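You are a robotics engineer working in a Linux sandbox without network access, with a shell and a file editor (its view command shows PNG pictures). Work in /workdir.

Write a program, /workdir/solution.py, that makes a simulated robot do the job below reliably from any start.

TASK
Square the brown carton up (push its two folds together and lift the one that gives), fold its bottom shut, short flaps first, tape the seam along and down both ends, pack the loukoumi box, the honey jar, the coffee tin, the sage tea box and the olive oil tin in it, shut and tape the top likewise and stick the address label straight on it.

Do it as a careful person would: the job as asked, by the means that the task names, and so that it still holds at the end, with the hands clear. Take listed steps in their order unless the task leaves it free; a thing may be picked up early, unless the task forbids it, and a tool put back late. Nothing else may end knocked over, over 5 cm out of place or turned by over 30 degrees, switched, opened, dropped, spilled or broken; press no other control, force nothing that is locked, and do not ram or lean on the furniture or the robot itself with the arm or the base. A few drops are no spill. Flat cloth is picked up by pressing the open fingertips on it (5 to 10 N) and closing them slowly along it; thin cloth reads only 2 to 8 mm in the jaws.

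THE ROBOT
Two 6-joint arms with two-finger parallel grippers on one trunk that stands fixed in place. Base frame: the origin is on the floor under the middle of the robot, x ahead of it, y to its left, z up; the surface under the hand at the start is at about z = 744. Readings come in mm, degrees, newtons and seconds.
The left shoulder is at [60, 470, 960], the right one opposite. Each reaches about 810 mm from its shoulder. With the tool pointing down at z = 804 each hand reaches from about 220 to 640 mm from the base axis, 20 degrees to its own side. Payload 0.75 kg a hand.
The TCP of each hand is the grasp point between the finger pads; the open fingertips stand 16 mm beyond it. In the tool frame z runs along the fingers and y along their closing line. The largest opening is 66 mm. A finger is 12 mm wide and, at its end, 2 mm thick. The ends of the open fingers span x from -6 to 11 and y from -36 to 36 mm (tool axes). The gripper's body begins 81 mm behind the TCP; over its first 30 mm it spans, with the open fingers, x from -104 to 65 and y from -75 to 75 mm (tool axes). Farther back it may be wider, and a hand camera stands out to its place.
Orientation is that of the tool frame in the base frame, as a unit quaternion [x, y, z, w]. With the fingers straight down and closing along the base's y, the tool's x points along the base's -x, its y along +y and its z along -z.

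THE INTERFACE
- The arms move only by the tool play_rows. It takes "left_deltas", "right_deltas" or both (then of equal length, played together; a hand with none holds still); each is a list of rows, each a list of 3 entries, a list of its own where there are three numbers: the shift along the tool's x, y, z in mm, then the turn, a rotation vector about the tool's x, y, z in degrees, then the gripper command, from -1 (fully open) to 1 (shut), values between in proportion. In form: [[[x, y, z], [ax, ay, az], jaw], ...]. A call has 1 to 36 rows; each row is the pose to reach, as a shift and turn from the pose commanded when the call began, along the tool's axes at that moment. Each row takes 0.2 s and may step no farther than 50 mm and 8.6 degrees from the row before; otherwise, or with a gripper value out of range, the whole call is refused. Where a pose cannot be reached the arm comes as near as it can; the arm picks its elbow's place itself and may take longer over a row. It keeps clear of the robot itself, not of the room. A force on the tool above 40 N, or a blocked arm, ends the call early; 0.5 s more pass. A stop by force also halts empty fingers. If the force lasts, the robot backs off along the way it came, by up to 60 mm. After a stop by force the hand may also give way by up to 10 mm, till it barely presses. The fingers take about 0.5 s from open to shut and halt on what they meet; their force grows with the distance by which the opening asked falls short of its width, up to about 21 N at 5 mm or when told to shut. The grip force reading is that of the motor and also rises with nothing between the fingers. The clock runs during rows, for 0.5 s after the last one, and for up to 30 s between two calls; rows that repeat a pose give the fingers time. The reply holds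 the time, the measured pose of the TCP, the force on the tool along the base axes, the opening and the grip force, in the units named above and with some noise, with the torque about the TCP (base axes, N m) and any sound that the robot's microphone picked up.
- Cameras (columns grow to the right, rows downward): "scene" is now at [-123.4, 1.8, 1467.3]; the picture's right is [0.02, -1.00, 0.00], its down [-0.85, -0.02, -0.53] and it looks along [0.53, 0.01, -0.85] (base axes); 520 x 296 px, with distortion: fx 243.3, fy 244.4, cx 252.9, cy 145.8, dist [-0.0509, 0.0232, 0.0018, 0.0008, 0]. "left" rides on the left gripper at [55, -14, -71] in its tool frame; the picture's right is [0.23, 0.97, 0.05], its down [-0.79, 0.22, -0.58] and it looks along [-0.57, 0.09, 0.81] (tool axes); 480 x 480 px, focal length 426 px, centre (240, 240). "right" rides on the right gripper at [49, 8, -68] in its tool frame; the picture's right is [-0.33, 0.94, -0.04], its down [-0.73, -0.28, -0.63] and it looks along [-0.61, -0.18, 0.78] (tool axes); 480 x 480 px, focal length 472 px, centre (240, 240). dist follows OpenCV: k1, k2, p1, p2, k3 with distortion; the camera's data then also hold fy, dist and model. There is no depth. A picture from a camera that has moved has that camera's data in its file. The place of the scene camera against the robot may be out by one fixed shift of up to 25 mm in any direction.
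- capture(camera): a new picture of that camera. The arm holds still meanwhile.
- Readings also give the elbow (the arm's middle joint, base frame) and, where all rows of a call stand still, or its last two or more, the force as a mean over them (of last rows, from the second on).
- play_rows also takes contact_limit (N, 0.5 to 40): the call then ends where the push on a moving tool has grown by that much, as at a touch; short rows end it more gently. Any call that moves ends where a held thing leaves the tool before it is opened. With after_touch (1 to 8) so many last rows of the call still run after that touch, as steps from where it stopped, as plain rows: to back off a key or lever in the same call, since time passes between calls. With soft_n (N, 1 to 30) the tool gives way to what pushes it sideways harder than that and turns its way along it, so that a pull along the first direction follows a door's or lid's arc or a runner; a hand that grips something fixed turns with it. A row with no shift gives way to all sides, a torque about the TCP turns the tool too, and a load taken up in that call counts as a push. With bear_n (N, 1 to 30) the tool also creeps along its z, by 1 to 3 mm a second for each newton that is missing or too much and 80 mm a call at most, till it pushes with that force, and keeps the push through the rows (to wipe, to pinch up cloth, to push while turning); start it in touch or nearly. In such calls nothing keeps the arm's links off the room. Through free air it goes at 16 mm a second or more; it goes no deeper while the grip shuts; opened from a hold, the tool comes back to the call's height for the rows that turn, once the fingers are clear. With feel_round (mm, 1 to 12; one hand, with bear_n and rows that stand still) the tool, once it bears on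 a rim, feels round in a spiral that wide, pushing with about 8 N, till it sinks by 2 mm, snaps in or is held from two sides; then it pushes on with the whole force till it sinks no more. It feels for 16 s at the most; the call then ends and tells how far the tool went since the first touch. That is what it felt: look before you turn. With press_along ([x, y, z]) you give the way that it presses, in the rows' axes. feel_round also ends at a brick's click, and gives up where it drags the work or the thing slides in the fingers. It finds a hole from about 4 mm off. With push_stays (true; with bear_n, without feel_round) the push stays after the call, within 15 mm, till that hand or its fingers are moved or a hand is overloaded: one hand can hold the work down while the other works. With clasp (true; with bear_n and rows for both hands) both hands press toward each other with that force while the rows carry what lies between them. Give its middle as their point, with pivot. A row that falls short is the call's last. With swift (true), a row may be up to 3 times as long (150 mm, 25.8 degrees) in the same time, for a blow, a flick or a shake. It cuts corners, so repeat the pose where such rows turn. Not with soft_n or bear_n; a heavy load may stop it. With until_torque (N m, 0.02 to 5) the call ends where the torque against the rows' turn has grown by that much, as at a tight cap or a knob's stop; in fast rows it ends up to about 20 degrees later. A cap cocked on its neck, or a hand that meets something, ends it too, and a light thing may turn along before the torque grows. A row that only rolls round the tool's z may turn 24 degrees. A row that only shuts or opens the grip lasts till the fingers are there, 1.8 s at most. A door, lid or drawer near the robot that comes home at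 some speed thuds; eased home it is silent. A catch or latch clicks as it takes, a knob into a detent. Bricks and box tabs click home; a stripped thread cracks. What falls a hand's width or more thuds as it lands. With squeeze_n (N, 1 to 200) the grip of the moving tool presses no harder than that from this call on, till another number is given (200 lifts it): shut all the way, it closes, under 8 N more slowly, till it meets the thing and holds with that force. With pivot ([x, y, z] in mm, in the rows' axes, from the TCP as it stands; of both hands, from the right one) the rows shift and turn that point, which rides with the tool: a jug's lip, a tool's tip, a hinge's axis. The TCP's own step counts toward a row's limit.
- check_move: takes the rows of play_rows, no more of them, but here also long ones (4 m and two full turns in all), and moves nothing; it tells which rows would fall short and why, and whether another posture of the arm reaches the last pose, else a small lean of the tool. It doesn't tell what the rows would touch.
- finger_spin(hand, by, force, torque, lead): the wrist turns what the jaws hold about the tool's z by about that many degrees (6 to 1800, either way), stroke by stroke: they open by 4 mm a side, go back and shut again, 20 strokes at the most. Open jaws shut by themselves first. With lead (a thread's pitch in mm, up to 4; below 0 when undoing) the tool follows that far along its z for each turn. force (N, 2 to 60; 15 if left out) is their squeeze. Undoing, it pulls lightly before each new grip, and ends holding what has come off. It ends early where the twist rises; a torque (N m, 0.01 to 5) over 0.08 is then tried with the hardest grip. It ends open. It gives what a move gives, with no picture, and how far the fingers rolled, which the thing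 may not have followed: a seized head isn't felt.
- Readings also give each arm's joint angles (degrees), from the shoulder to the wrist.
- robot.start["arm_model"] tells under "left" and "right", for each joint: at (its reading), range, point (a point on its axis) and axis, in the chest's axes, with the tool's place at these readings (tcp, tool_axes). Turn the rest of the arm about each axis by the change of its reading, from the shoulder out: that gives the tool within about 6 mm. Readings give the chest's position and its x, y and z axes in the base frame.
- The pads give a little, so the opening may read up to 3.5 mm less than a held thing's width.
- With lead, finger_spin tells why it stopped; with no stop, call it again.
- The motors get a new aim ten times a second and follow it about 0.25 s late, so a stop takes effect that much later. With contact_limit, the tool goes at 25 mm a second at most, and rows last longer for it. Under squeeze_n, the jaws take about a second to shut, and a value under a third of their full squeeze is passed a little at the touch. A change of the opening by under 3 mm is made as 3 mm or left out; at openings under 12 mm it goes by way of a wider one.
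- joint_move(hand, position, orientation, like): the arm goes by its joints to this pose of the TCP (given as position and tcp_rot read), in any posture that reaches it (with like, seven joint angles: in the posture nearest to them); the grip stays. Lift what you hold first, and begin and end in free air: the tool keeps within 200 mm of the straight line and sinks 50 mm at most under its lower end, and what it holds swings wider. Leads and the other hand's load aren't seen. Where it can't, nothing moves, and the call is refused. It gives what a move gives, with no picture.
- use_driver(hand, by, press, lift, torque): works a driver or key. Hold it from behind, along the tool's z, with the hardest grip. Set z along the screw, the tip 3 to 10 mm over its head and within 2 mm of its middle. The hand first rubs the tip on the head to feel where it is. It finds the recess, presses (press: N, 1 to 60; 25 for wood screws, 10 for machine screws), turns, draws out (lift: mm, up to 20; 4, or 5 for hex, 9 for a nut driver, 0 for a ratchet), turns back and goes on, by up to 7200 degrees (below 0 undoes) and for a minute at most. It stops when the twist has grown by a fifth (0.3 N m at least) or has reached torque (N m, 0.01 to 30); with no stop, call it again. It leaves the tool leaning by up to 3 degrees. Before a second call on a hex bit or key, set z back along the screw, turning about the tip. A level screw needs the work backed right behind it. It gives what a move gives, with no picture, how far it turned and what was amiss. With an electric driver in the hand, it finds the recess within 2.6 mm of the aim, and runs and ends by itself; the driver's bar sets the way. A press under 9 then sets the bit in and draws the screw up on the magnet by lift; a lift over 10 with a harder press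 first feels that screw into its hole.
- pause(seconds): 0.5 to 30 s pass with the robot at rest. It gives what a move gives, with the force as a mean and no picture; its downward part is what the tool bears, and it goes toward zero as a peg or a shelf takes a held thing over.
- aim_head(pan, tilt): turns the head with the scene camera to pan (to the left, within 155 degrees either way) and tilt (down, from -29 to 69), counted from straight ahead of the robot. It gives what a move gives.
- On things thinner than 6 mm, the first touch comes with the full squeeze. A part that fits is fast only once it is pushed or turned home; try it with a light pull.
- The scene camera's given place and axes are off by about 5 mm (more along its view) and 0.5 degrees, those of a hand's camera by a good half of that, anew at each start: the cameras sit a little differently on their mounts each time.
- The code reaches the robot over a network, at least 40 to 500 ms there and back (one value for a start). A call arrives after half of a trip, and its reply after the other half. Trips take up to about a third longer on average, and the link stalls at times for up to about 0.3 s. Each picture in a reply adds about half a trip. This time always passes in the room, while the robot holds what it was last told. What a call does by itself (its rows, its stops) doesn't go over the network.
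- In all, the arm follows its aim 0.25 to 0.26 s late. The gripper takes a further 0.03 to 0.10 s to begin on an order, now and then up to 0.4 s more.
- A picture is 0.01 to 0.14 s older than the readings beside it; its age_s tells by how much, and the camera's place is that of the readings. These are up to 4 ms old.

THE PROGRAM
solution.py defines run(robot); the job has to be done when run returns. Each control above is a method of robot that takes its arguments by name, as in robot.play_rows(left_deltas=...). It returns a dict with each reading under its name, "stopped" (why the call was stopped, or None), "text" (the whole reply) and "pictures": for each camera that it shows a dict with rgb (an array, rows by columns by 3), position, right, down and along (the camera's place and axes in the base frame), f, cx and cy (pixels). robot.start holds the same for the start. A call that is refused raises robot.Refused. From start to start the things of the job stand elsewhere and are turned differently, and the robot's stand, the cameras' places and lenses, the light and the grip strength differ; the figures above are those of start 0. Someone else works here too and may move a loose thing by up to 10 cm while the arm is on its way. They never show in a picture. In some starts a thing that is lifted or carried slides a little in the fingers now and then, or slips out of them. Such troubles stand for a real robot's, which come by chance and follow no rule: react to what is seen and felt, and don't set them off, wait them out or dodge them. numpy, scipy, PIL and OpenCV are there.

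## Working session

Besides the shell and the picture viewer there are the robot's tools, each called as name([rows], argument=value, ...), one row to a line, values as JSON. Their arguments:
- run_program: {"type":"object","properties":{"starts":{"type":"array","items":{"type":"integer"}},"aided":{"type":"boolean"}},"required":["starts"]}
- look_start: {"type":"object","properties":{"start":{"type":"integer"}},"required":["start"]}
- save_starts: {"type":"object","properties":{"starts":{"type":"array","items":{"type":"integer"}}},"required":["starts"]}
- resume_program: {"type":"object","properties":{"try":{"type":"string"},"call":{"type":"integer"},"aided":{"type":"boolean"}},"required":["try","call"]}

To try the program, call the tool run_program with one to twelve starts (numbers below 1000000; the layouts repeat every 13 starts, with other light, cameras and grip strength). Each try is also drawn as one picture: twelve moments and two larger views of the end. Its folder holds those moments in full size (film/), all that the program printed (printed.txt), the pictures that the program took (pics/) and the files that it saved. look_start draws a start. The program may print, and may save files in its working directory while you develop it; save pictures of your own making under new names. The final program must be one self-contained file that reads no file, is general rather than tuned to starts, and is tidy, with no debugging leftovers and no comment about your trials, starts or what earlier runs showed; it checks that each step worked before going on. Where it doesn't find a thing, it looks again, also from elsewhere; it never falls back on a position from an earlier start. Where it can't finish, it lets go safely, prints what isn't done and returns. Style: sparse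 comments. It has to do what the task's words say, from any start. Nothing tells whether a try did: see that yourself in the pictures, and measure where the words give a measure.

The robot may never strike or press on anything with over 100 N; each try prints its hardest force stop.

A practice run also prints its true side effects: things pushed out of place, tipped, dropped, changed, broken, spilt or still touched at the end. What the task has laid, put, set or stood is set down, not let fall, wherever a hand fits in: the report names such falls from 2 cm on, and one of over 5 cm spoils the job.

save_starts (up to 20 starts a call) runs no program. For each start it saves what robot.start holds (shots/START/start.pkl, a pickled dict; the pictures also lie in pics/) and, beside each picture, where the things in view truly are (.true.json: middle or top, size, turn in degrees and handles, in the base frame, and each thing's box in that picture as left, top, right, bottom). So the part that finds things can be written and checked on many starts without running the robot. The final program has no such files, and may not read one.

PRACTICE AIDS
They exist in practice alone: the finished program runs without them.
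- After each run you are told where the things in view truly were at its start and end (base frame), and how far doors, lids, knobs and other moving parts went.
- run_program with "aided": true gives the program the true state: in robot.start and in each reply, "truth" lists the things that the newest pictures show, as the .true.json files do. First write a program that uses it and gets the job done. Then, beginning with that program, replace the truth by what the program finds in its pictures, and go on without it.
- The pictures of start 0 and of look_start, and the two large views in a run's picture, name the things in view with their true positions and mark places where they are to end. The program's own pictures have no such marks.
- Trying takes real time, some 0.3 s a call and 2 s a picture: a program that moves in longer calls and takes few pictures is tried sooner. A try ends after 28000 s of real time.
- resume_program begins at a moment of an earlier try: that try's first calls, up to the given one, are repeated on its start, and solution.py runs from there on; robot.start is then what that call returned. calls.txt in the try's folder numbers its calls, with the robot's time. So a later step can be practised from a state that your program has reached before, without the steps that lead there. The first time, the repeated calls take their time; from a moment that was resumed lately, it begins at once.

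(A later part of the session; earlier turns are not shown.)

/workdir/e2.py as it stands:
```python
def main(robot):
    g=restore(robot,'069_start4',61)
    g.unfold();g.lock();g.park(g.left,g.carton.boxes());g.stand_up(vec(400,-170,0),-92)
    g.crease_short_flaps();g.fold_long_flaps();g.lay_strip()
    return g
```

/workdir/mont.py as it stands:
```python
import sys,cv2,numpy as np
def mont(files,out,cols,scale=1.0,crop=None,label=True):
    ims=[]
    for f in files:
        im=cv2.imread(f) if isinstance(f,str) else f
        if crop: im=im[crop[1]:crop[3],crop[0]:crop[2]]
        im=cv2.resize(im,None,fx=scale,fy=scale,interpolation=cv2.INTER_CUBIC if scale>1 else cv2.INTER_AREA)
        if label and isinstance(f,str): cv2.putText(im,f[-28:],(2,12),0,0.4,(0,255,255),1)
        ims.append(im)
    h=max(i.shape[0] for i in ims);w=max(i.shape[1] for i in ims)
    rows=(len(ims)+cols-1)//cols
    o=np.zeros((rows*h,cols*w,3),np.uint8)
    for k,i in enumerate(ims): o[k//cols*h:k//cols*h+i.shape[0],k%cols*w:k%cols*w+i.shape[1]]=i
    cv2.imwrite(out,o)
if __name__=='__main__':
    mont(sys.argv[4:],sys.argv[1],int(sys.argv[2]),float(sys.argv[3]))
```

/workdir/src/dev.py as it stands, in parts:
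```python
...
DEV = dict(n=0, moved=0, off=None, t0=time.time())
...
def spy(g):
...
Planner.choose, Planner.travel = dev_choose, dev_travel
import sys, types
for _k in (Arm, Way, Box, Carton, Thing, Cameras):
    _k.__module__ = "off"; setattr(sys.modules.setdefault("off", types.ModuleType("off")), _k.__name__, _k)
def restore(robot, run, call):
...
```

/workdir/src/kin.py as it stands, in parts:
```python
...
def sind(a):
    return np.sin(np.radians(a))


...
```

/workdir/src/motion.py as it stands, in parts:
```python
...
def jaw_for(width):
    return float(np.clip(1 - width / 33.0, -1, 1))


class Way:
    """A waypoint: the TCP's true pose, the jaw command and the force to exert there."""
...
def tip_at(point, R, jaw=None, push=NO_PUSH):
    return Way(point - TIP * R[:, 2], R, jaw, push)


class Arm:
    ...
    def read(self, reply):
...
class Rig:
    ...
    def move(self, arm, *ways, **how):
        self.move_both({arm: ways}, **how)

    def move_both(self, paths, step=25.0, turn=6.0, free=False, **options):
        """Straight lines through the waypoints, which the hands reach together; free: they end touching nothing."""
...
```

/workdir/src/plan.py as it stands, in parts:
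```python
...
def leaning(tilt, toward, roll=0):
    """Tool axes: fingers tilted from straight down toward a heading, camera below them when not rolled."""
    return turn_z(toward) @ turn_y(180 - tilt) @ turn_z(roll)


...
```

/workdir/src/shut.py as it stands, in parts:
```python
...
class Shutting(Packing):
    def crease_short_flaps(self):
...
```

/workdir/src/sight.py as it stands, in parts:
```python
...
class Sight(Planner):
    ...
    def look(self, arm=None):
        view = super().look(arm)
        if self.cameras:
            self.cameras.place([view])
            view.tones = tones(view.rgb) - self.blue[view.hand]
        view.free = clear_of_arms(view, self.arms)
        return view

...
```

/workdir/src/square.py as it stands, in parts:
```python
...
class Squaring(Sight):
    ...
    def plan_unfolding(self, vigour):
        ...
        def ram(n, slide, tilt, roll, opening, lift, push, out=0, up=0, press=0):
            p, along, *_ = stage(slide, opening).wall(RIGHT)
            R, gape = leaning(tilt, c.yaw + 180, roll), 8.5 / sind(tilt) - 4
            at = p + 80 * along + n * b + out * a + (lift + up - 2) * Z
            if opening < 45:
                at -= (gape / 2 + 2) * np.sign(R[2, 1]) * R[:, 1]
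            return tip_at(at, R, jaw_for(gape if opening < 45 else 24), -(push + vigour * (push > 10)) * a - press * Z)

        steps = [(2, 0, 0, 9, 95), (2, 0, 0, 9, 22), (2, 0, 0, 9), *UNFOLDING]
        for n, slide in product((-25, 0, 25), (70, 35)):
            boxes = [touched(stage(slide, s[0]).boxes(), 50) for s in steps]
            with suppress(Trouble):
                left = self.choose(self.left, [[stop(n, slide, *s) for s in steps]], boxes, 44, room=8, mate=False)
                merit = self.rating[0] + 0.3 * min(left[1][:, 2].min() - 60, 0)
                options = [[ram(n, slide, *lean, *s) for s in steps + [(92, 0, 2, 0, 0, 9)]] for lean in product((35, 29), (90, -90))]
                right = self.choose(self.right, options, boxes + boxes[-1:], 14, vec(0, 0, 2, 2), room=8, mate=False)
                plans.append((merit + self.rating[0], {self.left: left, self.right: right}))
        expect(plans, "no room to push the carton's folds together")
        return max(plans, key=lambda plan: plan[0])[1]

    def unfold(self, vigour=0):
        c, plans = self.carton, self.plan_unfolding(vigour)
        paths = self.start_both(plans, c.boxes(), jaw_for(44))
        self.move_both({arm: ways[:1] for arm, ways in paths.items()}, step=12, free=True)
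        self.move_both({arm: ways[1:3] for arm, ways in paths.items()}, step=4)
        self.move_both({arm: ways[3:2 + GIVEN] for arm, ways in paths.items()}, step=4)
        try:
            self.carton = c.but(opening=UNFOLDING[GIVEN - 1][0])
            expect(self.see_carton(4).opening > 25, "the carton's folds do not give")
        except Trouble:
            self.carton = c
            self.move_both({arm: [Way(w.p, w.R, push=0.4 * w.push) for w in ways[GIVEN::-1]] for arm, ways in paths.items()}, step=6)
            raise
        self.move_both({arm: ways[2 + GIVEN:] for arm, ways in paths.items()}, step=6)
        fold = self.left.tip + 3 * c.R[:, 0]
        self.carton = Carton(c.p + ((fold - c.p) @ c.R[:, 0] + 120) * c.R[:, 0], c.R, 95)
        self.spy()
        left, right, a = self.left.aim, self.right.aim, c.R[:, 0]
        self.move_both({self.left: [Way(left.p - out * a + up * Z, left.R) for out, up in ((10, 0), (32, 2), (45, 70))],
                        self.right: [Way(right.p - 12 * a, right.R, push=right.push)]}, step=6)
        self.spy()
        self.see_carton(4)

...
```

```bash
cd /workdir && for r in 022 023 024; do echo "--- $r"; sed -n '/^def main/,$p' runs/${r}_start0/solution.py | tail -n +5 | cut -c1-200; grep -v "^[0-9]* [lr] p" runs/${r}_start0/log.txt | head -12 | cut -c1-200; done; grep -v "^[0-9]* [lr] p" runs/025_start0/log.txt | head -22 | cut -c1-200
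```

```text
--- 022
    V=-30
    def F(t,k,jaw,f,down=0,inn=0):
        RR=frame(-a*sind(k)-Z*cosd(k),y=-a)
        p=P(120+160*cosd(t),V,4+160*sind(t));d=unit(P(-120,V,4)-p)
        return tip_at(p+inn*RR[:,2],RR,jaw,push=d*f-down*(a*cosd(t)+Z*sind(t)))
    g.move(R,F(88,40,None,0,0,10),step=5);g.look()
    for k in range(5): robot.pause(seconds=30)
    DEV['n']+=5
    g.look()
    for t in (75,60,45,30):
        g.move(R,F(t+7,50,None,0,0,10),F(t,50,None,0,0,10),step=4);g.look()
    g.move(R,F(30,50,None,0,0,-30),step=4);g.look()
32 pic scene  [carton [448, -169, 750] y-73 t2] bbf=0 btf=0 bw=87 fbf=0 lbf=0 ltf=0 lw=93 rbf=-0 rw=93
38 pic scene  [carton [448, -169, 750] y-73 t2] bbf=0 btf=0 bw=87 fbf=-0 lbf=0 ltf=0 lw=93 rbf=-0 rw=93
40 pic scene  [carton [446, -170, 750] y-74 t2] bbf=0 btf=0 bw=97 fbf=-0 lbf=0 ltf=0 lw=83 rbf=-0 rw=83
42 pic scene  [carton [446, -170, 750] y-74 t2] bbf=0 btf=0 bw=112 fbf=-0 lbf=0 ltf=0 lw=68 rbf=-0 rw=68
44 pic scene  [carton [446, -170, 750] y-74 t2] bbf=0 bw=128 fbf=-0 [in [404, -184, 832] y-74] lbf=0 ltf=0 lw=52 rbf=-0 rw=52
46 pic scene  [carton [446, -169, 750] y-74 t2] bbf=0 bw=145 fbf=-0 [in [404, -183, 831] y-74] lbf=0 ltf=0 lw=35 rbf=-0 rw=35
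48 pic scene  [carton [446, -170, 750] y-74 t2] bbf=0 bw=142 fbf=-0 [in [404, -185, 832] y-74] lbf=0 ltf=0 lw=38 rbf=-0 rw=38
--- 023
    V=-30
    def F(t,k,jaw,f,down=0,inn=0):
        RR=frame(-a*sind(k)-Z*cosd(k),y=-a)
        p=P(120+160*cosd(t),V,4+160*sind(t));d=unit(P(-120,V,4)-p)
        return tip_at(p+inn*RR[:,2],RR,jaw,push=d*f-down*(a*cosd(t)+Z*sind(t)))
    g.move(R,F(88,40,None,0,0,10),step=5);g.look()
    g.move(R,F(88,40,None,0,0,-20),step=2);g.look()
    g.move(R,F(88,40,None,0,0,-50),step=3);g.look()
    g.move(L,Way(L.aim.p-15*a+3*Z,L.aim.R),Way(L.aim.p-30*a+60*Z,L.aim.R),step=3);g.look()
    g.call('pause',seconds=30);g.look()
32 pic scene  [carton [448, -169, 750] y-73 t2] bbf=0 bw=87 fbf=0 lbf=0 ltf=0 lw=93 rbf=-0 rtf=-0 rw=93
34 pic scene  [carton [444, -172, 761] y-75 t5] bbf=0 bw=96 fbf=0 lbf=0 ltf=0 lw=84 rbf=-0 rtf=-0 rw=84
36 pic scene  [carton [442, -178, 746] y-76 t0] bbf=0 btf=0 bw=147 fbf=0 [in [399, -189, 828] y-76] lbf=0 ltf=0 lw=33 rw=33
39 pic scene  [carton [442, -178, 746] y-76 t0] bbf=0 btf=0 bw=147 [in [399, -189, 828] y-76] lbf=0 ltf=0 lw=33 rbf=-0 rw=33
41 pic scene  [carton [442, -178, 746] y-76 t0] bbf=0 btf=0 bw=147 [in [399, -189, 828] y-76] lbf=0 ltf=0 lw=33 rbf=-0 rw=33
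--- 024
    V=-30
    def F(t,k,jaw,f,down=0,inn=0):
        RR=frame(-a*sind(k)-Z*cosd(k),y=-a)
        p=P(120+160*cosd(t),V,4+160*sind(t));d=unit(P(-120,V,4)-p)
        return tip_at(p+inn*RR[:,2],RR,jaw,push=d*f-down*Z)
    g.move(R,F(88,40,None,0,0,10),step=5)
    g.move(R,F(88,40,None,0,12,12),step=5);g.look()
    g.move(L,Way(L.aim.p-15*a+3*Z,L.aim.R),Way(L.aim.p-50*a+120*Z,L.aim.R,SHUT),step=5);g.look()
    def G(f,h,r=62):
        z=rot(Z,h)@a*cosd(15)-Z*sind(15)
        return tip_at(P(-122+r*sind(f),-46-r*cosd(f),95),frame(z,x=-Z))
    g.move(L,G(-35,15))
    for f,h in ((30,15),(-20,15),(60,25),(0,25),(90,45),(115,65),(90,65),(60,55)):
        f0=np.degrees(np.arctan2((L.tip-P(-122,-46,0))@a,-(L.tip-P(-122,-46,0))@b))
        g.move(L,*[G(x,h) for x in np.linspace(f0,f,5)],step=8);g.look()
    g.move(R,F(88,40,None,0,0,10),F(88,40,None,0,0,-50),step=4);g.look()
    g.call('pause',seconds=10);g.look()
33 pic scene  [carton [449, -168, 750] y-74 t2] bbf=0 bw=86 fbf=0 lbf=0 ltf=0 lw=94 rbf=-0 rtf=-0 rw=94
36 pic scene  [carton [449, -168, 746] y-74 t0] bbf=0 btf=0 bw=85 lbf=0 ltf=0 lw=95 rbf=-0 rtf=-0 rw=95
Traceback (most recent call last):
<run_path>.Trouble: out of the left hand's reach

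39 pic scene  [carton [449, -168, 746] y-73 t0] bbf=0 btf=0 bw=86 fbf=0 lbf=34 lw=94 rbf=-0 rtf=-0 rw=94
41 pic scene  [carton [449, -168, 746] y-73 t0] bbf=0 btf=0 bw=85 fbf=0 lbf=14 lw=95 rbf=-0 rtf=-0 rw=95
43 pic scene  [carton [449, -168, 746] y-73 t0] bbf=-1 btf=0 bw=87 fbf=0 lbf=56 lw=93 rbf=-0 rtf=-0 rw=93
45 pic scene  [carton [449, -168, 746] y-73 t0] bbf=-1 btf=0 bw=85 fbf=0 lbf=26 lw=95 rbf=-0 rtf=-0 rw=95
47 pic scene  [carton [456, -168, 746] y-76 t0] bbf=-2 bw=87 fbf=0 lbf=72 ltf=0 lw=93 rbf=-0 rtf=-0 rw=93
49 pic scene  [carton [469, -170, 746] y-83 t0] bbf=-2 btf=0 bw=87 fbf=0 lbf=70 lw=93 rbf=-0 rtf=-0 rw=93
51 pic scene  [carton [470, -170, 746] y-83 t0] bbf=-2 btf=0 bw=87 fbf=0 lbf=67 lw=93 rbf=-0 rtf=-0 rw=93
53 pic scene  [carton [470, -170, 746] y-83 t0] bbf=-1 btf=0 bw=85 fbf=0 lbf=38 lw=95 rbf=-0 rtf=-0 rw=95
54 pic scene  [carton [469, -150, 747] y-86 t1] bbf=-1 btf=0 bw=96 fbf=-2 lbf=38 lw=84 rbf=-0 rtf=-0 rw=84
56 pic scene  [carton [469, -150, 747] y-86 t1] bbf=-1 btf=0 bw=96 fbf=-2 lbf=38 lw=84 rbf=-0 rtf=-0 rw=84
```

```bash
cd /workdir && python3 - <<'E'
s=open('src/square.py').read()
s=s.replace('''            R, gape = leaning(tilt, c.yaw + 180, roll), 8.5 / sind(tilt) - 4
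            at = p + 80 * along + n * b + out * a + (lift + up - 2) * Z
            if opening < 45:
                at -= (gape / 2 + 2) * np.sign(R[2, 1]) * R[:, 1]
            return tip_at(at, R, jaw_for(gape if opening < 45 else 24), -(push + vigour * (push > 10)) * a - press * Z)
''','''            R, gape = leaning(tilt, c.yaw + 180, roll), 8.5 / sind(tilt) - 4 + 5 * (opening > 45)
            at = p + 80 * along + n * b + out * a + (lift + up - 2) * Z - (gape / 2 + 2) * np.sign(R[2, 1]) * R[:, 1]
            return tip_at(at, R, jaw_for(gape), -(push + vigour * (push > 10)) * a - press * Z)
''')
s=s.replace("[(92, 0, 2, 0, 0, 9)]","[(93, 0, 2, 0, 0, 10)]")
s=s.replace('''        left, right, a = self.left.aim, self.right.aim, c.R[:, 0]
        self.move_both({self.left: [Way(left.p - out * a + up * Z, left.R) for out, up in ((10, 0), (32, 2), (45, 70))],
                        self.right: [Way(right.p - 12 * a, right.R, push=right.push)]}, step=6)
''','''        left, a = self.left.aim, c.R[:, 0]
        self.move(self.left, *[Way(left.p - out * a + up * Z, left.R) for out, up in ((10, 0), (32, 2), (45, 70))], step=6)
''')
s=s.replace("c.R[:, 0], c.R, 95)","c.R[:, 0], c.R, 93)")
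open('src/square.py','w').write(s)
E
./mk e2.py && python3 dry.py 4
```

```text
4 == 121 end 3s
```

resume_program(try="069_start4", call=61, aided=true)

```text
start 4: the program ran to its end; ended at 247 s after 40 calls; force stops 0; side effects: gift carton front bottom is still touched; gift carton right bottom is still touched; picture: runs/074_start4/film.png
truly, at the start (base frame, mm): brown carton middle [390.0, -136.0, 732.0], turned -97.0 degrees; loukoumi box middle [420.0, 97.0, 747.0], turned -3.0 degrees; brown carton inside top [346.0, -131.0, 814.0], turned -97.0 degrees; honey jar middle [545.0, 193.0, 764.0], turned -148.0 degrees; coffee tin middle [626.0, 147.0, 769.0], turned 13.0 degrees; sage tea box middle [335.0, 221.0, 766.0], turned -85.0 degrees; olive oil tin middle [404.0, 190.0, 769.0], turned 115.0 degrees; address label middle [553.0, 41.0, 806.0], turned -103.0 degrees; brown carton left bottom flap middle [308.0, -86.0, 739.0], turned to 0.0 degrees (shut 90.0, open 0.0); brown carton front bottom flap middle [299.0, -126.0, 732.0], turned to 0.0 degrees (shut 90.0, open 0.0); brown carton left wall middle [395.0, -96.0, 739.0], turned to 2.0 degrees (shut 90.0, open 0.0); label feeder middle [578.0, 36.0, 768.0], turned -103.0 degrees; brown carton back bottom flap middle [281.0, -284.0, 742.0], turned to 0.0 degrees (shut 90.0, open 0.0); brown carton left top flap middle [482.0, -107.0, 739.0], turned to 0.0 degrees (shut 90.0, open 0.0); brown carton back wall middle [372.0, -295.0, 742.0], turned to 178.0 degrees (shut 90.0, open 0.0); brown carton front top flap middle [481.0, -147.0, 732.0], turned to 0.0 degrees (shut 90.0, open 0.0)
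truly, at the end (base frame, mm): brown carton middle [357.0, -227.0, 915.0], turned -64.0 degrees; loukoumi box middle [420.0, 97.0, 747.0], turned -3.0 degrees; honey jar middle [545.0, 193.0, 764.0], turned -148.0 degrees; coffee tin middle [626.0, 147.0, 769.0], turned 13.0 degrees; sage tea box middle [335.0, 221.0, 766.0], turned -85.0 degrees; olive oil tin middle [404.0, 190.0, 769.0], turned 115.0 degrees; brown carton front bottom flap middle [314.0, -256.0, 977.0], turned to -56.1 degrees (shut 90.0, open 0.0); brown carton left wall middle [384.0, -130.0, 940.0], turned to 56.4 degrees (shut 90.0, open 0.0); brown carton right bottom flap middle [474.0, -361.0, 999.0], turned to 5.4 degrees (shut 90.0, open 0.0); brown carton right wall middle [490.0, -347.0, 914.0], turned to 56.4 degrees (shut 90.0, open 0.0); brown carton left bottom flap middle [367.0, -167.0, 1014.0], turned to 30.8 degrees (shut 90.0, open 0.0); brown carton left top flap middle [400.0, -112.0, 856.0], turned to 0.0 degrees (shut 90.0, open 0.0); brown carton back bottom flap middle [501.0, -268.0, 1027.0], turned to -1.4 degrees (shut 90.0, open 0.0); brown carton back wall middle [517.0, -250.0, 939.0], turned to 123.6 degrees (shut 90.0, open 0.0); brown carton front top flap middle [373.0, -209.0, 827.0], turned to 0.1 degrees (shut 90.0, open 0.0); brown carton right top flap middle [505.0, -331.0, 829.0], turned to -1.3 degrees (shut 90.0, open 0.0)
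truly, parts that move: brown carton left bottom flap turns from 90 (shut) to 0 (open) degrees: 0 at the start, 0 to 30.8 on the way, 30.8 at the end; brown carton front bottom flap turns from 90 (shut) to 0 (open) degrees: 0 at the start, -56.1 to 0.6 on the way, -56.1 at the end; brown carton left wall turns from 90 (shut) to 0 (open) degrees: 2 at the start, 2 to 95.2 on the way, 56.4 at the end; brown carton back bottom flap turns from 90 (shut) to 0 (open) degrees: 0 at the start, -2 to 0.6 on the way, -1.4 at the end; brown carton left top flap turns from 90 (shut) to 0 (open) degrees: 0 at the start, 0 to 0 on the way, 0 at the end; brown carton back wall turns from 90 (shut) to 0 (open) degrees: 178 at the start, 84.8 to 178 on the way, 123.6 at the end; brown carton front top flap turns from 90 (shut) to 0 (open) degrees: 0 at the start, 0 to 0.1 on the way, 0.1 at the end; brown carton right top flap turns from 90 (shut) to 0 (open) degrees: -0 at the start, -1.3 to -0 on the way, -1.3 at the end
```

```bash
cd /workdir && ./lc
```

```text
== 61 unfold 0s
 C 69 (390 -199 786) y-97 t0 o38 H[1 -1 0 -1] 0.86/231 err (0 -2 -1) y-0.5 o-0 H[0 -1 0 -1]
 spy 71 (390 -198 820) y-96 t2 o95 H[1 0 0 0] tips -116 -23 -85 | 122 -28 74 F -8 12 4 | -6 -5 14
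 spy 73 (390 -196 816) y-96 t0 o94 H[1 0 0 0] tips -160 -28 -3 | 123 -28 74 F 9 -10 -8 | -4 -2 13
 C 76 (389 -197 816) y-96 t0 o94 H[1 1 -1 2] 0.77/339 err (0 0 0) y-0.3 o0 H[1 1 -1 2]
== 76 lock 28s
 spy 79 (421 -214 817) y-111 t1 o95 H[1 0 -1 30] tips -77 -165 15 | 122 -26 74 F 3 -8 -9 | -2 -1 11
 C 83 (426 -202 815) y-114 t0 o80 H[0 0 -3 34] 0.41/406 0.70/393 err (0 0 -2) y-0.7 o-1 H[2 0 -1 4]
== 84 stand_up 400 -170 0 -92 51s
 C 94 (398 -166 864) y-92 t0 o80 H[-2 1 -2 31] 0.69/422 err (-1 0 -1) y0.0 o0 H[1 1 0 1]
== 94 crease_short_flaps 70s
101 TROUBLE see_carton the carton is not as expected
 C 101 (398 -166 864) y-92 t0 o80 H[-2 54 -2 54] 0.04/277 0.18/397 err (-44 68 -66) y-28.5 o23 H[54 49 0 23]
101 TROUBLE crease_short_flaps the carton is not as expected
FAIL run > main > new > crease_short_flaps > new > see_carton > expect <run_path>.Trouble: the carton is not as expected
```

```bash
cd /workdir && ./lg | sed -n '/== 76/,$p' | grep -v pic | cut -c1-150; cat sheet.py | head -30
```

```text
== 76 lock 28s
 chose l 17 of 256 score -4.6 gap 6.0 tilt 82 toward -68 [66 46 109 -3 -56 -44]
77 l p [309 -13 823] e [1.9 -0.5 -2.5] [0.3 0.3 0 ] q [59 43 118 -8 -63 -46] F [2 -3 3] w 0.0
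78 l p [289 -68 832] e [-1.3 -1.1 2.7] [-0.5 -0.4 -0 ] q [66 45 109 -1 -57 -48] F [3 -8 -9] w 0.0
 spy 79 (421 -214 817) y-111 t1 o95 H[1 0 -1 30] tips -77 -165 15 | 122 -26 74 F 3 -8 -9 | -2 -1 11
80 l p [277 -20 841] e [4.9 0.8 4.2] [-0.5 -0.5 0.4] q [65 40 121 -1 -64 -48] F [5 -8 -9] w 0.0
80 r p [340 -391 977] e [0.2 -0.2 -0.3] [-0.3 -0.2 -0.1] q [-7 -12 127 35 71 -19] F [2 1 -6] w 15.5
 C 83 (426 -202 815) y-114 t0 o80 H[0 0 -3 34] 0.41/406 0.70/393 err (0 0 -2) y-0.7 o-1 H[2 0 -1 4]
 chose l 0 of 1 score -1.5 gap 200.6 tilt 0 toward -180 [-2 -17 112 0 85 -2]
84 l p [332 479 1041] e [1.8 -0.9 0.9] [-0.2 -0.8 -0.4] q [-2 -17 112 2 84 -6] F [1 -0 -6] w 0.0
== 84 stand_up 400 -170 0 -92 51s
 chose r 5 of 48 score -4.2 gap 24.0 tilt 10 toward 103 [28 28 53 10 96 -58]
85 r p [250 -167 928] e [0.5 -0.1 0.2] [0.2 0.1 0.2] q [91 29 119 -75 96 53] F [-1 -7 4] w 65.7
86 r p [261 -157 920] e [1 -0.8 0.9] [0.3 -0.3 0 ] q [89 31 118 -79 96 58] F [-1 -6 3] w 65.7
87 r p [318 -171 899] e [0.1 0.5 -0.1] [-0.1 -0 0.2] q [80 34 119 -87 91 61] F [0 2 3] w 65.7
88 r p [319 -171 899] e [0.8 0.2 0.5] [-0.3 -0.2 0.1] q [80 34 119 -87 91 61] F [0 -2 6] w 2.6
89 r p [482 -189 1013] e [-0.8 0.9 -0.5] [0.2 -0 0.5] q [30 28 60 8 91 -61] F [-12 -7 -5] w 2.6
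90 r p [482 -186 976] e [-1.3 3.5 2 ] [0.9 -0.4 0.5] q [30 28 67 9 83 -63] F [5 4 10] w 2.6
91 r p [482 -187 974] e [-1.1 2.2 -0.5] [0.7 -0.1 0.2] q [30 28 67 9 83 -63] F [1 0 3] w 40.6
92 r p [484 -199 1048] e [-1.4 3.9 -0 ] [0.4 -0.1 0.2] q [29 28 53 9 97 -61] F [-13 -7 -6] w 40.6
 C 94 (398 -166 864) y-92 t0 o80 H[-2 1 -2 31] 0.69/422 err (-1 0 -1) y0.0 o0 H[1 1 0 1]
== 94 crease_short_flaps 70s
 chose l 42 of 224 score -6.9 gap 10.3 tilt 30 toward -72 [58 46 51 9 54 -108]
95 l p [426 13 991] e [2.3 -2.6 2.1] [-0.2 -0.1 -0.1] q [46 23 81 23 41 -117] F [-8 9 -1] w 0.0
96 l p [401 -39 983] e [2.9 -2.3 2.9] [-0.4 -0.1 0.2] q [51 27 78 26 36 -128] F [-8 10 -1] w 0.0
 chose r 27 of 224 score -3.8 gap 13.0 tilt 30 toward 78 [22 7 115 36 45 56]
97 r p [387 -326 973] e [0.4 0.2 0.5] [-0 0 -0.1] q [-1 -3 127 58 64 20] F [1 -1 3] w 0.0
98 l p [399 -37 981] e [0.5 -0.7 0.5] [-0.1 -0.5 -0 ] q [52 27 79 26 35 -129] F [10 -13 -0] w 0.0
98 r p [385 -325 971] e [-1.2 1.4 -1.4] [-0.1 0 -0.3] q [-1 -3 127 58 63 20] F [1 0 2] w 0.0
101 TROUBLE see_carton the carton is not as expected
 C 101 (398 -166 864) y-92 t0 o80 H[-2 54 -2 54] 0.04/277 0.18/397 err (-44 68 -66) y-28.5 o23 H[54 49 0 23]
101 TROUBLE crease_short_flaps the carton is not as expected
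FAIL run > main > new > crease_short_flaps > new > see_carton > expect <run_path>.Trouble: the carton is not as expected
#!/usr/bin/env python3
"""sheet.py RUN[:start] cams(l/r/s) [from] [to] [cols] [scale] [out] ; numbers are call numbers"""
import sys,glob,cv2,numpy as np,os,pickle
from mont import mont
def rundir(s):
    s=str(s).split(':')
    if s[0]=='last': s[0]=sorted(os.listdir('/workdir/runs'))[-1].split('_')[0]
    return sorted(glob.glob('/workdir/runs/%03d_*'%int(s[0])+('start'+s[1] if len(s)>1 else '')))[0]
if __name__=='__main__':
  a=sys.argv[2:]+[None]*6
  lo=int(a[1] or 1);hi=int(a[2] or 99999)
  ims=[]
  for v in pickle.load(open(rundir(sys.argv[1])+'/views.pkl','rb')):
    c=v['hand'] or 'scene'
    if c[0] in a[0] and lo<=v['n']<=hi:
        im=v['rgb'][:,:,::-1]
        if c!='scene':
            k=int(np.round(np.degrees(np.arctan2(v['R'][2,0],-v['R'][2,1]))/90))
            im=np.rot90(im,k).copy()
        else:
            q=(np.array([400,-150,850])-v['p'])@v['R'];u=q[:2]/q[2]*v['focal']+v['centre'];w=int(v['focal'][0]*float(os.environ.get('Z',0.75)))
            im=cv2.resize(cv2.getRectSubPix(im.copy(),(w,w),tuple(u)),(480,480),interpolation=cv2.INTER_CUBIC)
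        im=(255*(im/255.)**0.75).astype(np.uint8)
        cv2.putText(im,str(v['n'])+c[0],(3,26),0,1,(0,255,255),2); ims.append(im)
  ims=ims or [np.zeros((20,20,3),np.uint8)]
  mont(ims,a[5] or '/workdir/v/a.png',int(a[3] or 5),float(a[4] or 0.6)); print(len(ims))
```

```bash
cd /workdir && python3 sheet.py 074 lrs 92 101 3 0.8
```

```text
5
```

View /workdir/v/a.png

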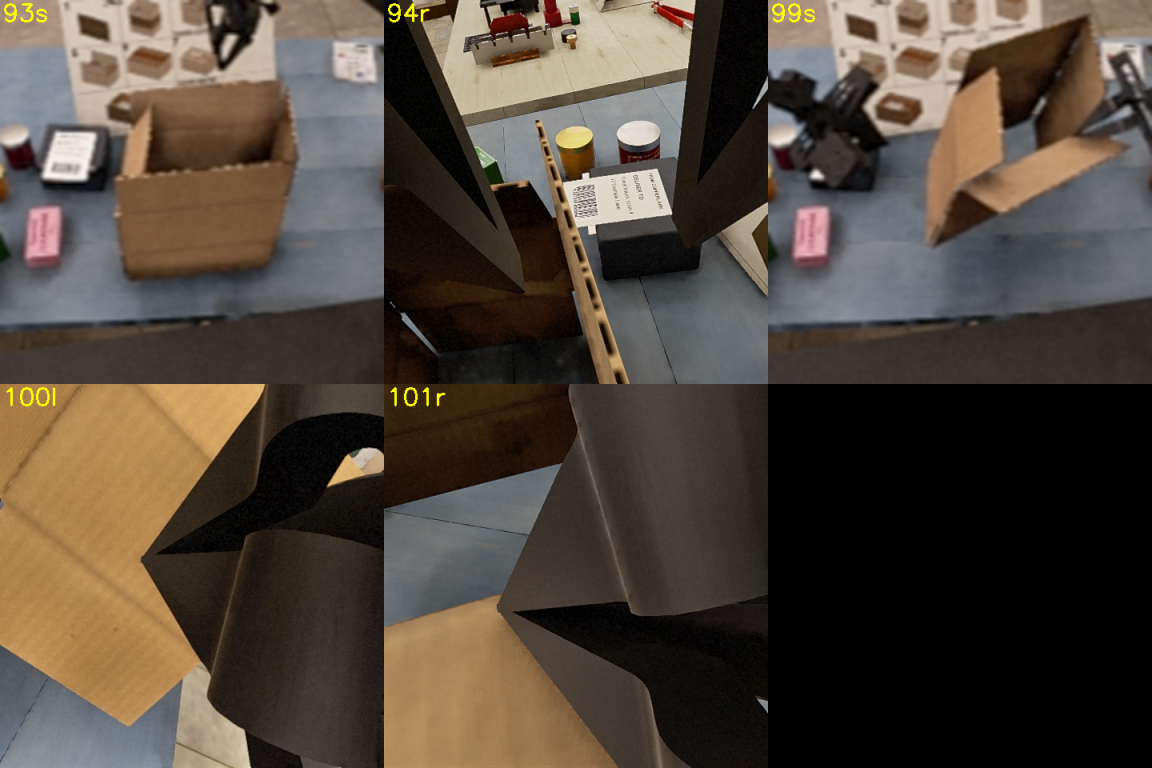

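```bash
cd /workdir && python3 - <<'E'
s=open('src/dev.py').read()
s=s.replace('''import sys, types
''','''_play = Rig.play
def dev_play(self, rows, options):
    n = DEV.get("slow")
    if not n or sys._getframe(1).f_code.co_name == "travel": return _play(self, rows, options)
    for k in range(0, len(next(iter(rows.values()))) - 1, n):
        _play(self, {a: r[k:k + n + 1] for a, r in rows.items()}, options); spy(self)
        for a in DEV.get("cams", ""): self.look(self.left if a == "l" else self.right)
Rig.play = dev_play
import sys, types
''')
open('src/dev.py','w').write(s)
E
cat > e2.py <<'E'
def main(robot):
    g=restore(robot,'074_start4',94);DEV['slow']=3
    g.crease_short_flaps()
    return g
E
./mk e2.py && python3 dry.py 4
```

```text
4 == 109 end 1s
```

resume_program(try="074_start4", call=94, aided=true)

```text
start 4: the program ran to its end; ended at 255 s after 28 calls; force stops 0; side effects: gift carton front bottom is still touched; gift carton right bottom is still touched; picture: runs/075_start4/film.png
truly, at the start (base frame, mm): brown carton middle [390.0, -136.0, 732.0], turned -97.0 degrees; loukoumi box middle [420.0, 97.0, 747.0], turned -3.0 degrees; brown carton inside top [346.0, -131.0, 814.0], turned -97.0 degrees; honey jar middle [545.0, 193.0, 764.0], turned -148.0 degrees; coffee tin middle [626.0, 147.0, 769.0], turned 13.0 degrees; sage tea box middle [335.0, 221.0, 766.0], turned -85.0 degrees; olive oil tin middle [404.0, 190.0, 769.0], turned 115.0 degrees; address label middle [553.0, 41.0, 806.0], turned -103.0 degrees; brown carton left bottom flap middle [308.0, -86.0, 739.0], turned to 0.0 degrees (shut 90.0, open 0.0); brown carton front bottom flap middle [299.0, -126.0, 732.0], turned to 0.0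 degrees (shut 90.0, open 0.0); brown carton left wall middle [395.0, -96.0, 739.0], turned to 2.0 degrees (shut 90.0, open 0.0); label feeder middle [578.0, 36.0, 768.0], turned -103.0 degrees; brown carton back bottom flap middle [281.0, -284.0, 742.0], turned to 0.0 degrees (shut 90.0, open 0.0); brown carton left top flap middle [482.0, -107.0, 739.0], turned to 0.0 degrees (shut 90.0, open 0.0); brown carton back wall middle [372.0, -295.0, 742.0], turned to 178.0 degrees (shut 90.0, open 0.0); brown carton front top flap middle [481.0, -147.0, 732.0], turned to 0.0 degrees (shut 90.0, open 0.0)
truly, at the end (base frame, mm): brown carton middle [354.0, -226.0, 915.0], turned -63.0 degrees; loukoumi box middle [420.0, 97.0, 747.0], turned -3.0 degrees; honey jar middle [545.0, 193.0, 764.0], turned -148.0 degrees; coffee tin middle [626.0, 147.0, 769.0], turned 13.0 degrees; sage tea box middle [335.0, 221.0, 766.0], turned -85.0 degrees; olive oil tin middle [404.0, 190.0, 769.0], turned 115.0 degrees; brown carton left wall middle [380.0, -130.0, 940.0], turned to 55.3 degrees (shut 90.0, open 0.0); brown carton front bottom flap middle [312.0, -255.0, 977.0], turned to -56.0 degrees (shut 90.0, open 0.0); brown carton right bottom flap middle [472.0, -360.0, 999.0], turned to 5.7 degrees (shut 90.0, open 0.0); brown carton right wall middle [488.0, -346.0, 914.0], turned to 55.3 degrees (shut 90.0, open 0.0); brown carton left bottom flap middle [363.0, -167.0, 1014.0], turned to 30.8 degrees (shut 90.0, open 0.0); brown carton left top flap middle [396.0, -112.0, 856.0], turned to 0.0 degrees (shut 90.0, open 0.0); brown carton back bottom flap middle [498.0, -269.0, 1028.0], turned to -1.4 degrees (shut 90.0, open 0.0); brown carton back wall middle [514.0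, -250.0, 939.0], turned to 124.7 degrees (shut 90.0, open 0.0); brown carton front top flap middle [371.0, -207.0, 827.0], turned to 0.1 degrees (shut 90.0, open 0.0); brown carton right top flap middle [503.0, -329.0, 830.0], turned to -1.4 degrees (shut 90.0, open 0.0)
truly, parts that move: brown carton left bottom flap turns from 90 (shut) to 0 (open) degrees: 0 at the start, 0 to 55.4 on the way, 30.8 at the end; brown carton front bottom flap turns from 90 (shut) to 0 (open) degrees: 0 at the start, -59.1 to 0.6 on the way, -56 at the end; brown carton left wall turns from 90 (shut) to 0 (open) degrees: 2 at the start, 2 to 95.2 on the way, 55.3 at the end; brown carton back bottom flap turns from 90 (shut) to 0 (open) degrees: 0 at the start, -3.9 to 0.6 on the way, -1.4 at the end; brown carton left top flap turns from 90 (shut) to 0 (open) degrees: 0 at the start, 0 to 0 on the way, 0 at the end; brown carton back wall turns from 90 (shut) to 0 (open) degrees: 178 at the start, 84.8 to 178 on the way, 124.7 at the end; brown carton front top flap turns from 90 (shut) to 0 (open) degrees: 0 at the start, -12.5 to 1.2 on the way, 0.1 at the end; brown carton right top flap turns from 90 (shut) to 0 (open) degrees: -0 at the start, -1.4 to -0 on the way, -1.4 at the end
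```

```bash
cd /workdir && ./lc; python3 sheet.py last s 94 130 5 0.5
```

```text
== 94 crease_short_flaps 65s
 spy 99 (402 -166 865) y-91 t0 o79 H[-4 2 -1 30] tips -95 -99 -7 | 126 -106 -7 F -9 13 -2 | 2 -1 -4
 spy 101 (427 -166 864) y-82 t0 o72 H[-12 13 -2 37] tips -89 -94 -11 | 103 -98 -40 F -9 16 2 | -8 -8 0
 spy 103 (450 -167 865) y-71 t0 o60 H[-26 9 -2 46] tips -88 -87 -20 | 68 -86 -69 F -7 17 7 | -8 -7 4
 spy 105 (458 -167 864) y-70 t0 o59 H[-36 10 -3 52] tips -84 -82 -23 | 49 -67 -72 F 5 -1 20 | -3 -4 13
 spy 107 (467 -164 863) y-70 t0 o59 H[-47 nan -3 55] tips -83 -79 -24 | 47 -56 -72 F 1 6 25 | -1 -4 23
 spy 109 (457 -166 865) y-68 t0 o59 H[-47 11 -4 54] tips -84 -81 -24 | 46 -54 -73 F -6 13 7 | 0 -2 -4
 spy 111 (446 -170 873) y-63 t5 o62 H[-54 4 -1 55] tips -83 -79 -22 | 50 -55 -76 F 4 -8 3 | 11 4 -9
 spy 113 (448 -190 900) y-61 t10 o59 H[-59 2 -1 40] tips -105 -69 -3 | 47 -54 -73 F 10 -17 3 | 12 3 -6
 spy 115 (445 -209 925) y-63 t9 o55 H[-56 6 -1 31] tips -140 -32 20 | 42 -55 -71 F 12 -16 1 | 10 2 -4
 spy 117 (441 -227 928) y-63 t14 o55 H[-56 6 -1 31] tips -173 -16 48 | 42 -55 -71 F 10 -13 -1 | 0 0 2
 spy 119 (439 -234 930) y-63 t16 o55 H[-56 6 -1 31] tips -185 -6 57 | 42 -55 -71 F 10 -13 0 | 2 1 2
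122 TROUBLE see_carton the carton is not as expected
 C 122 (398 -166 864) y-92 t0 o80 H[-2 54 -2 54] 0.03/284 0.21/340 err (-41 68 -66) y-29.1 o24 H[54 48 0 23]
122 TROUBLE crease_short_flaps the carton is not as expected
FAIL run > main > new > crease_short_flaps > new > see_carton > expect <run_path>.Trouble: the carton is not as expected
12
```

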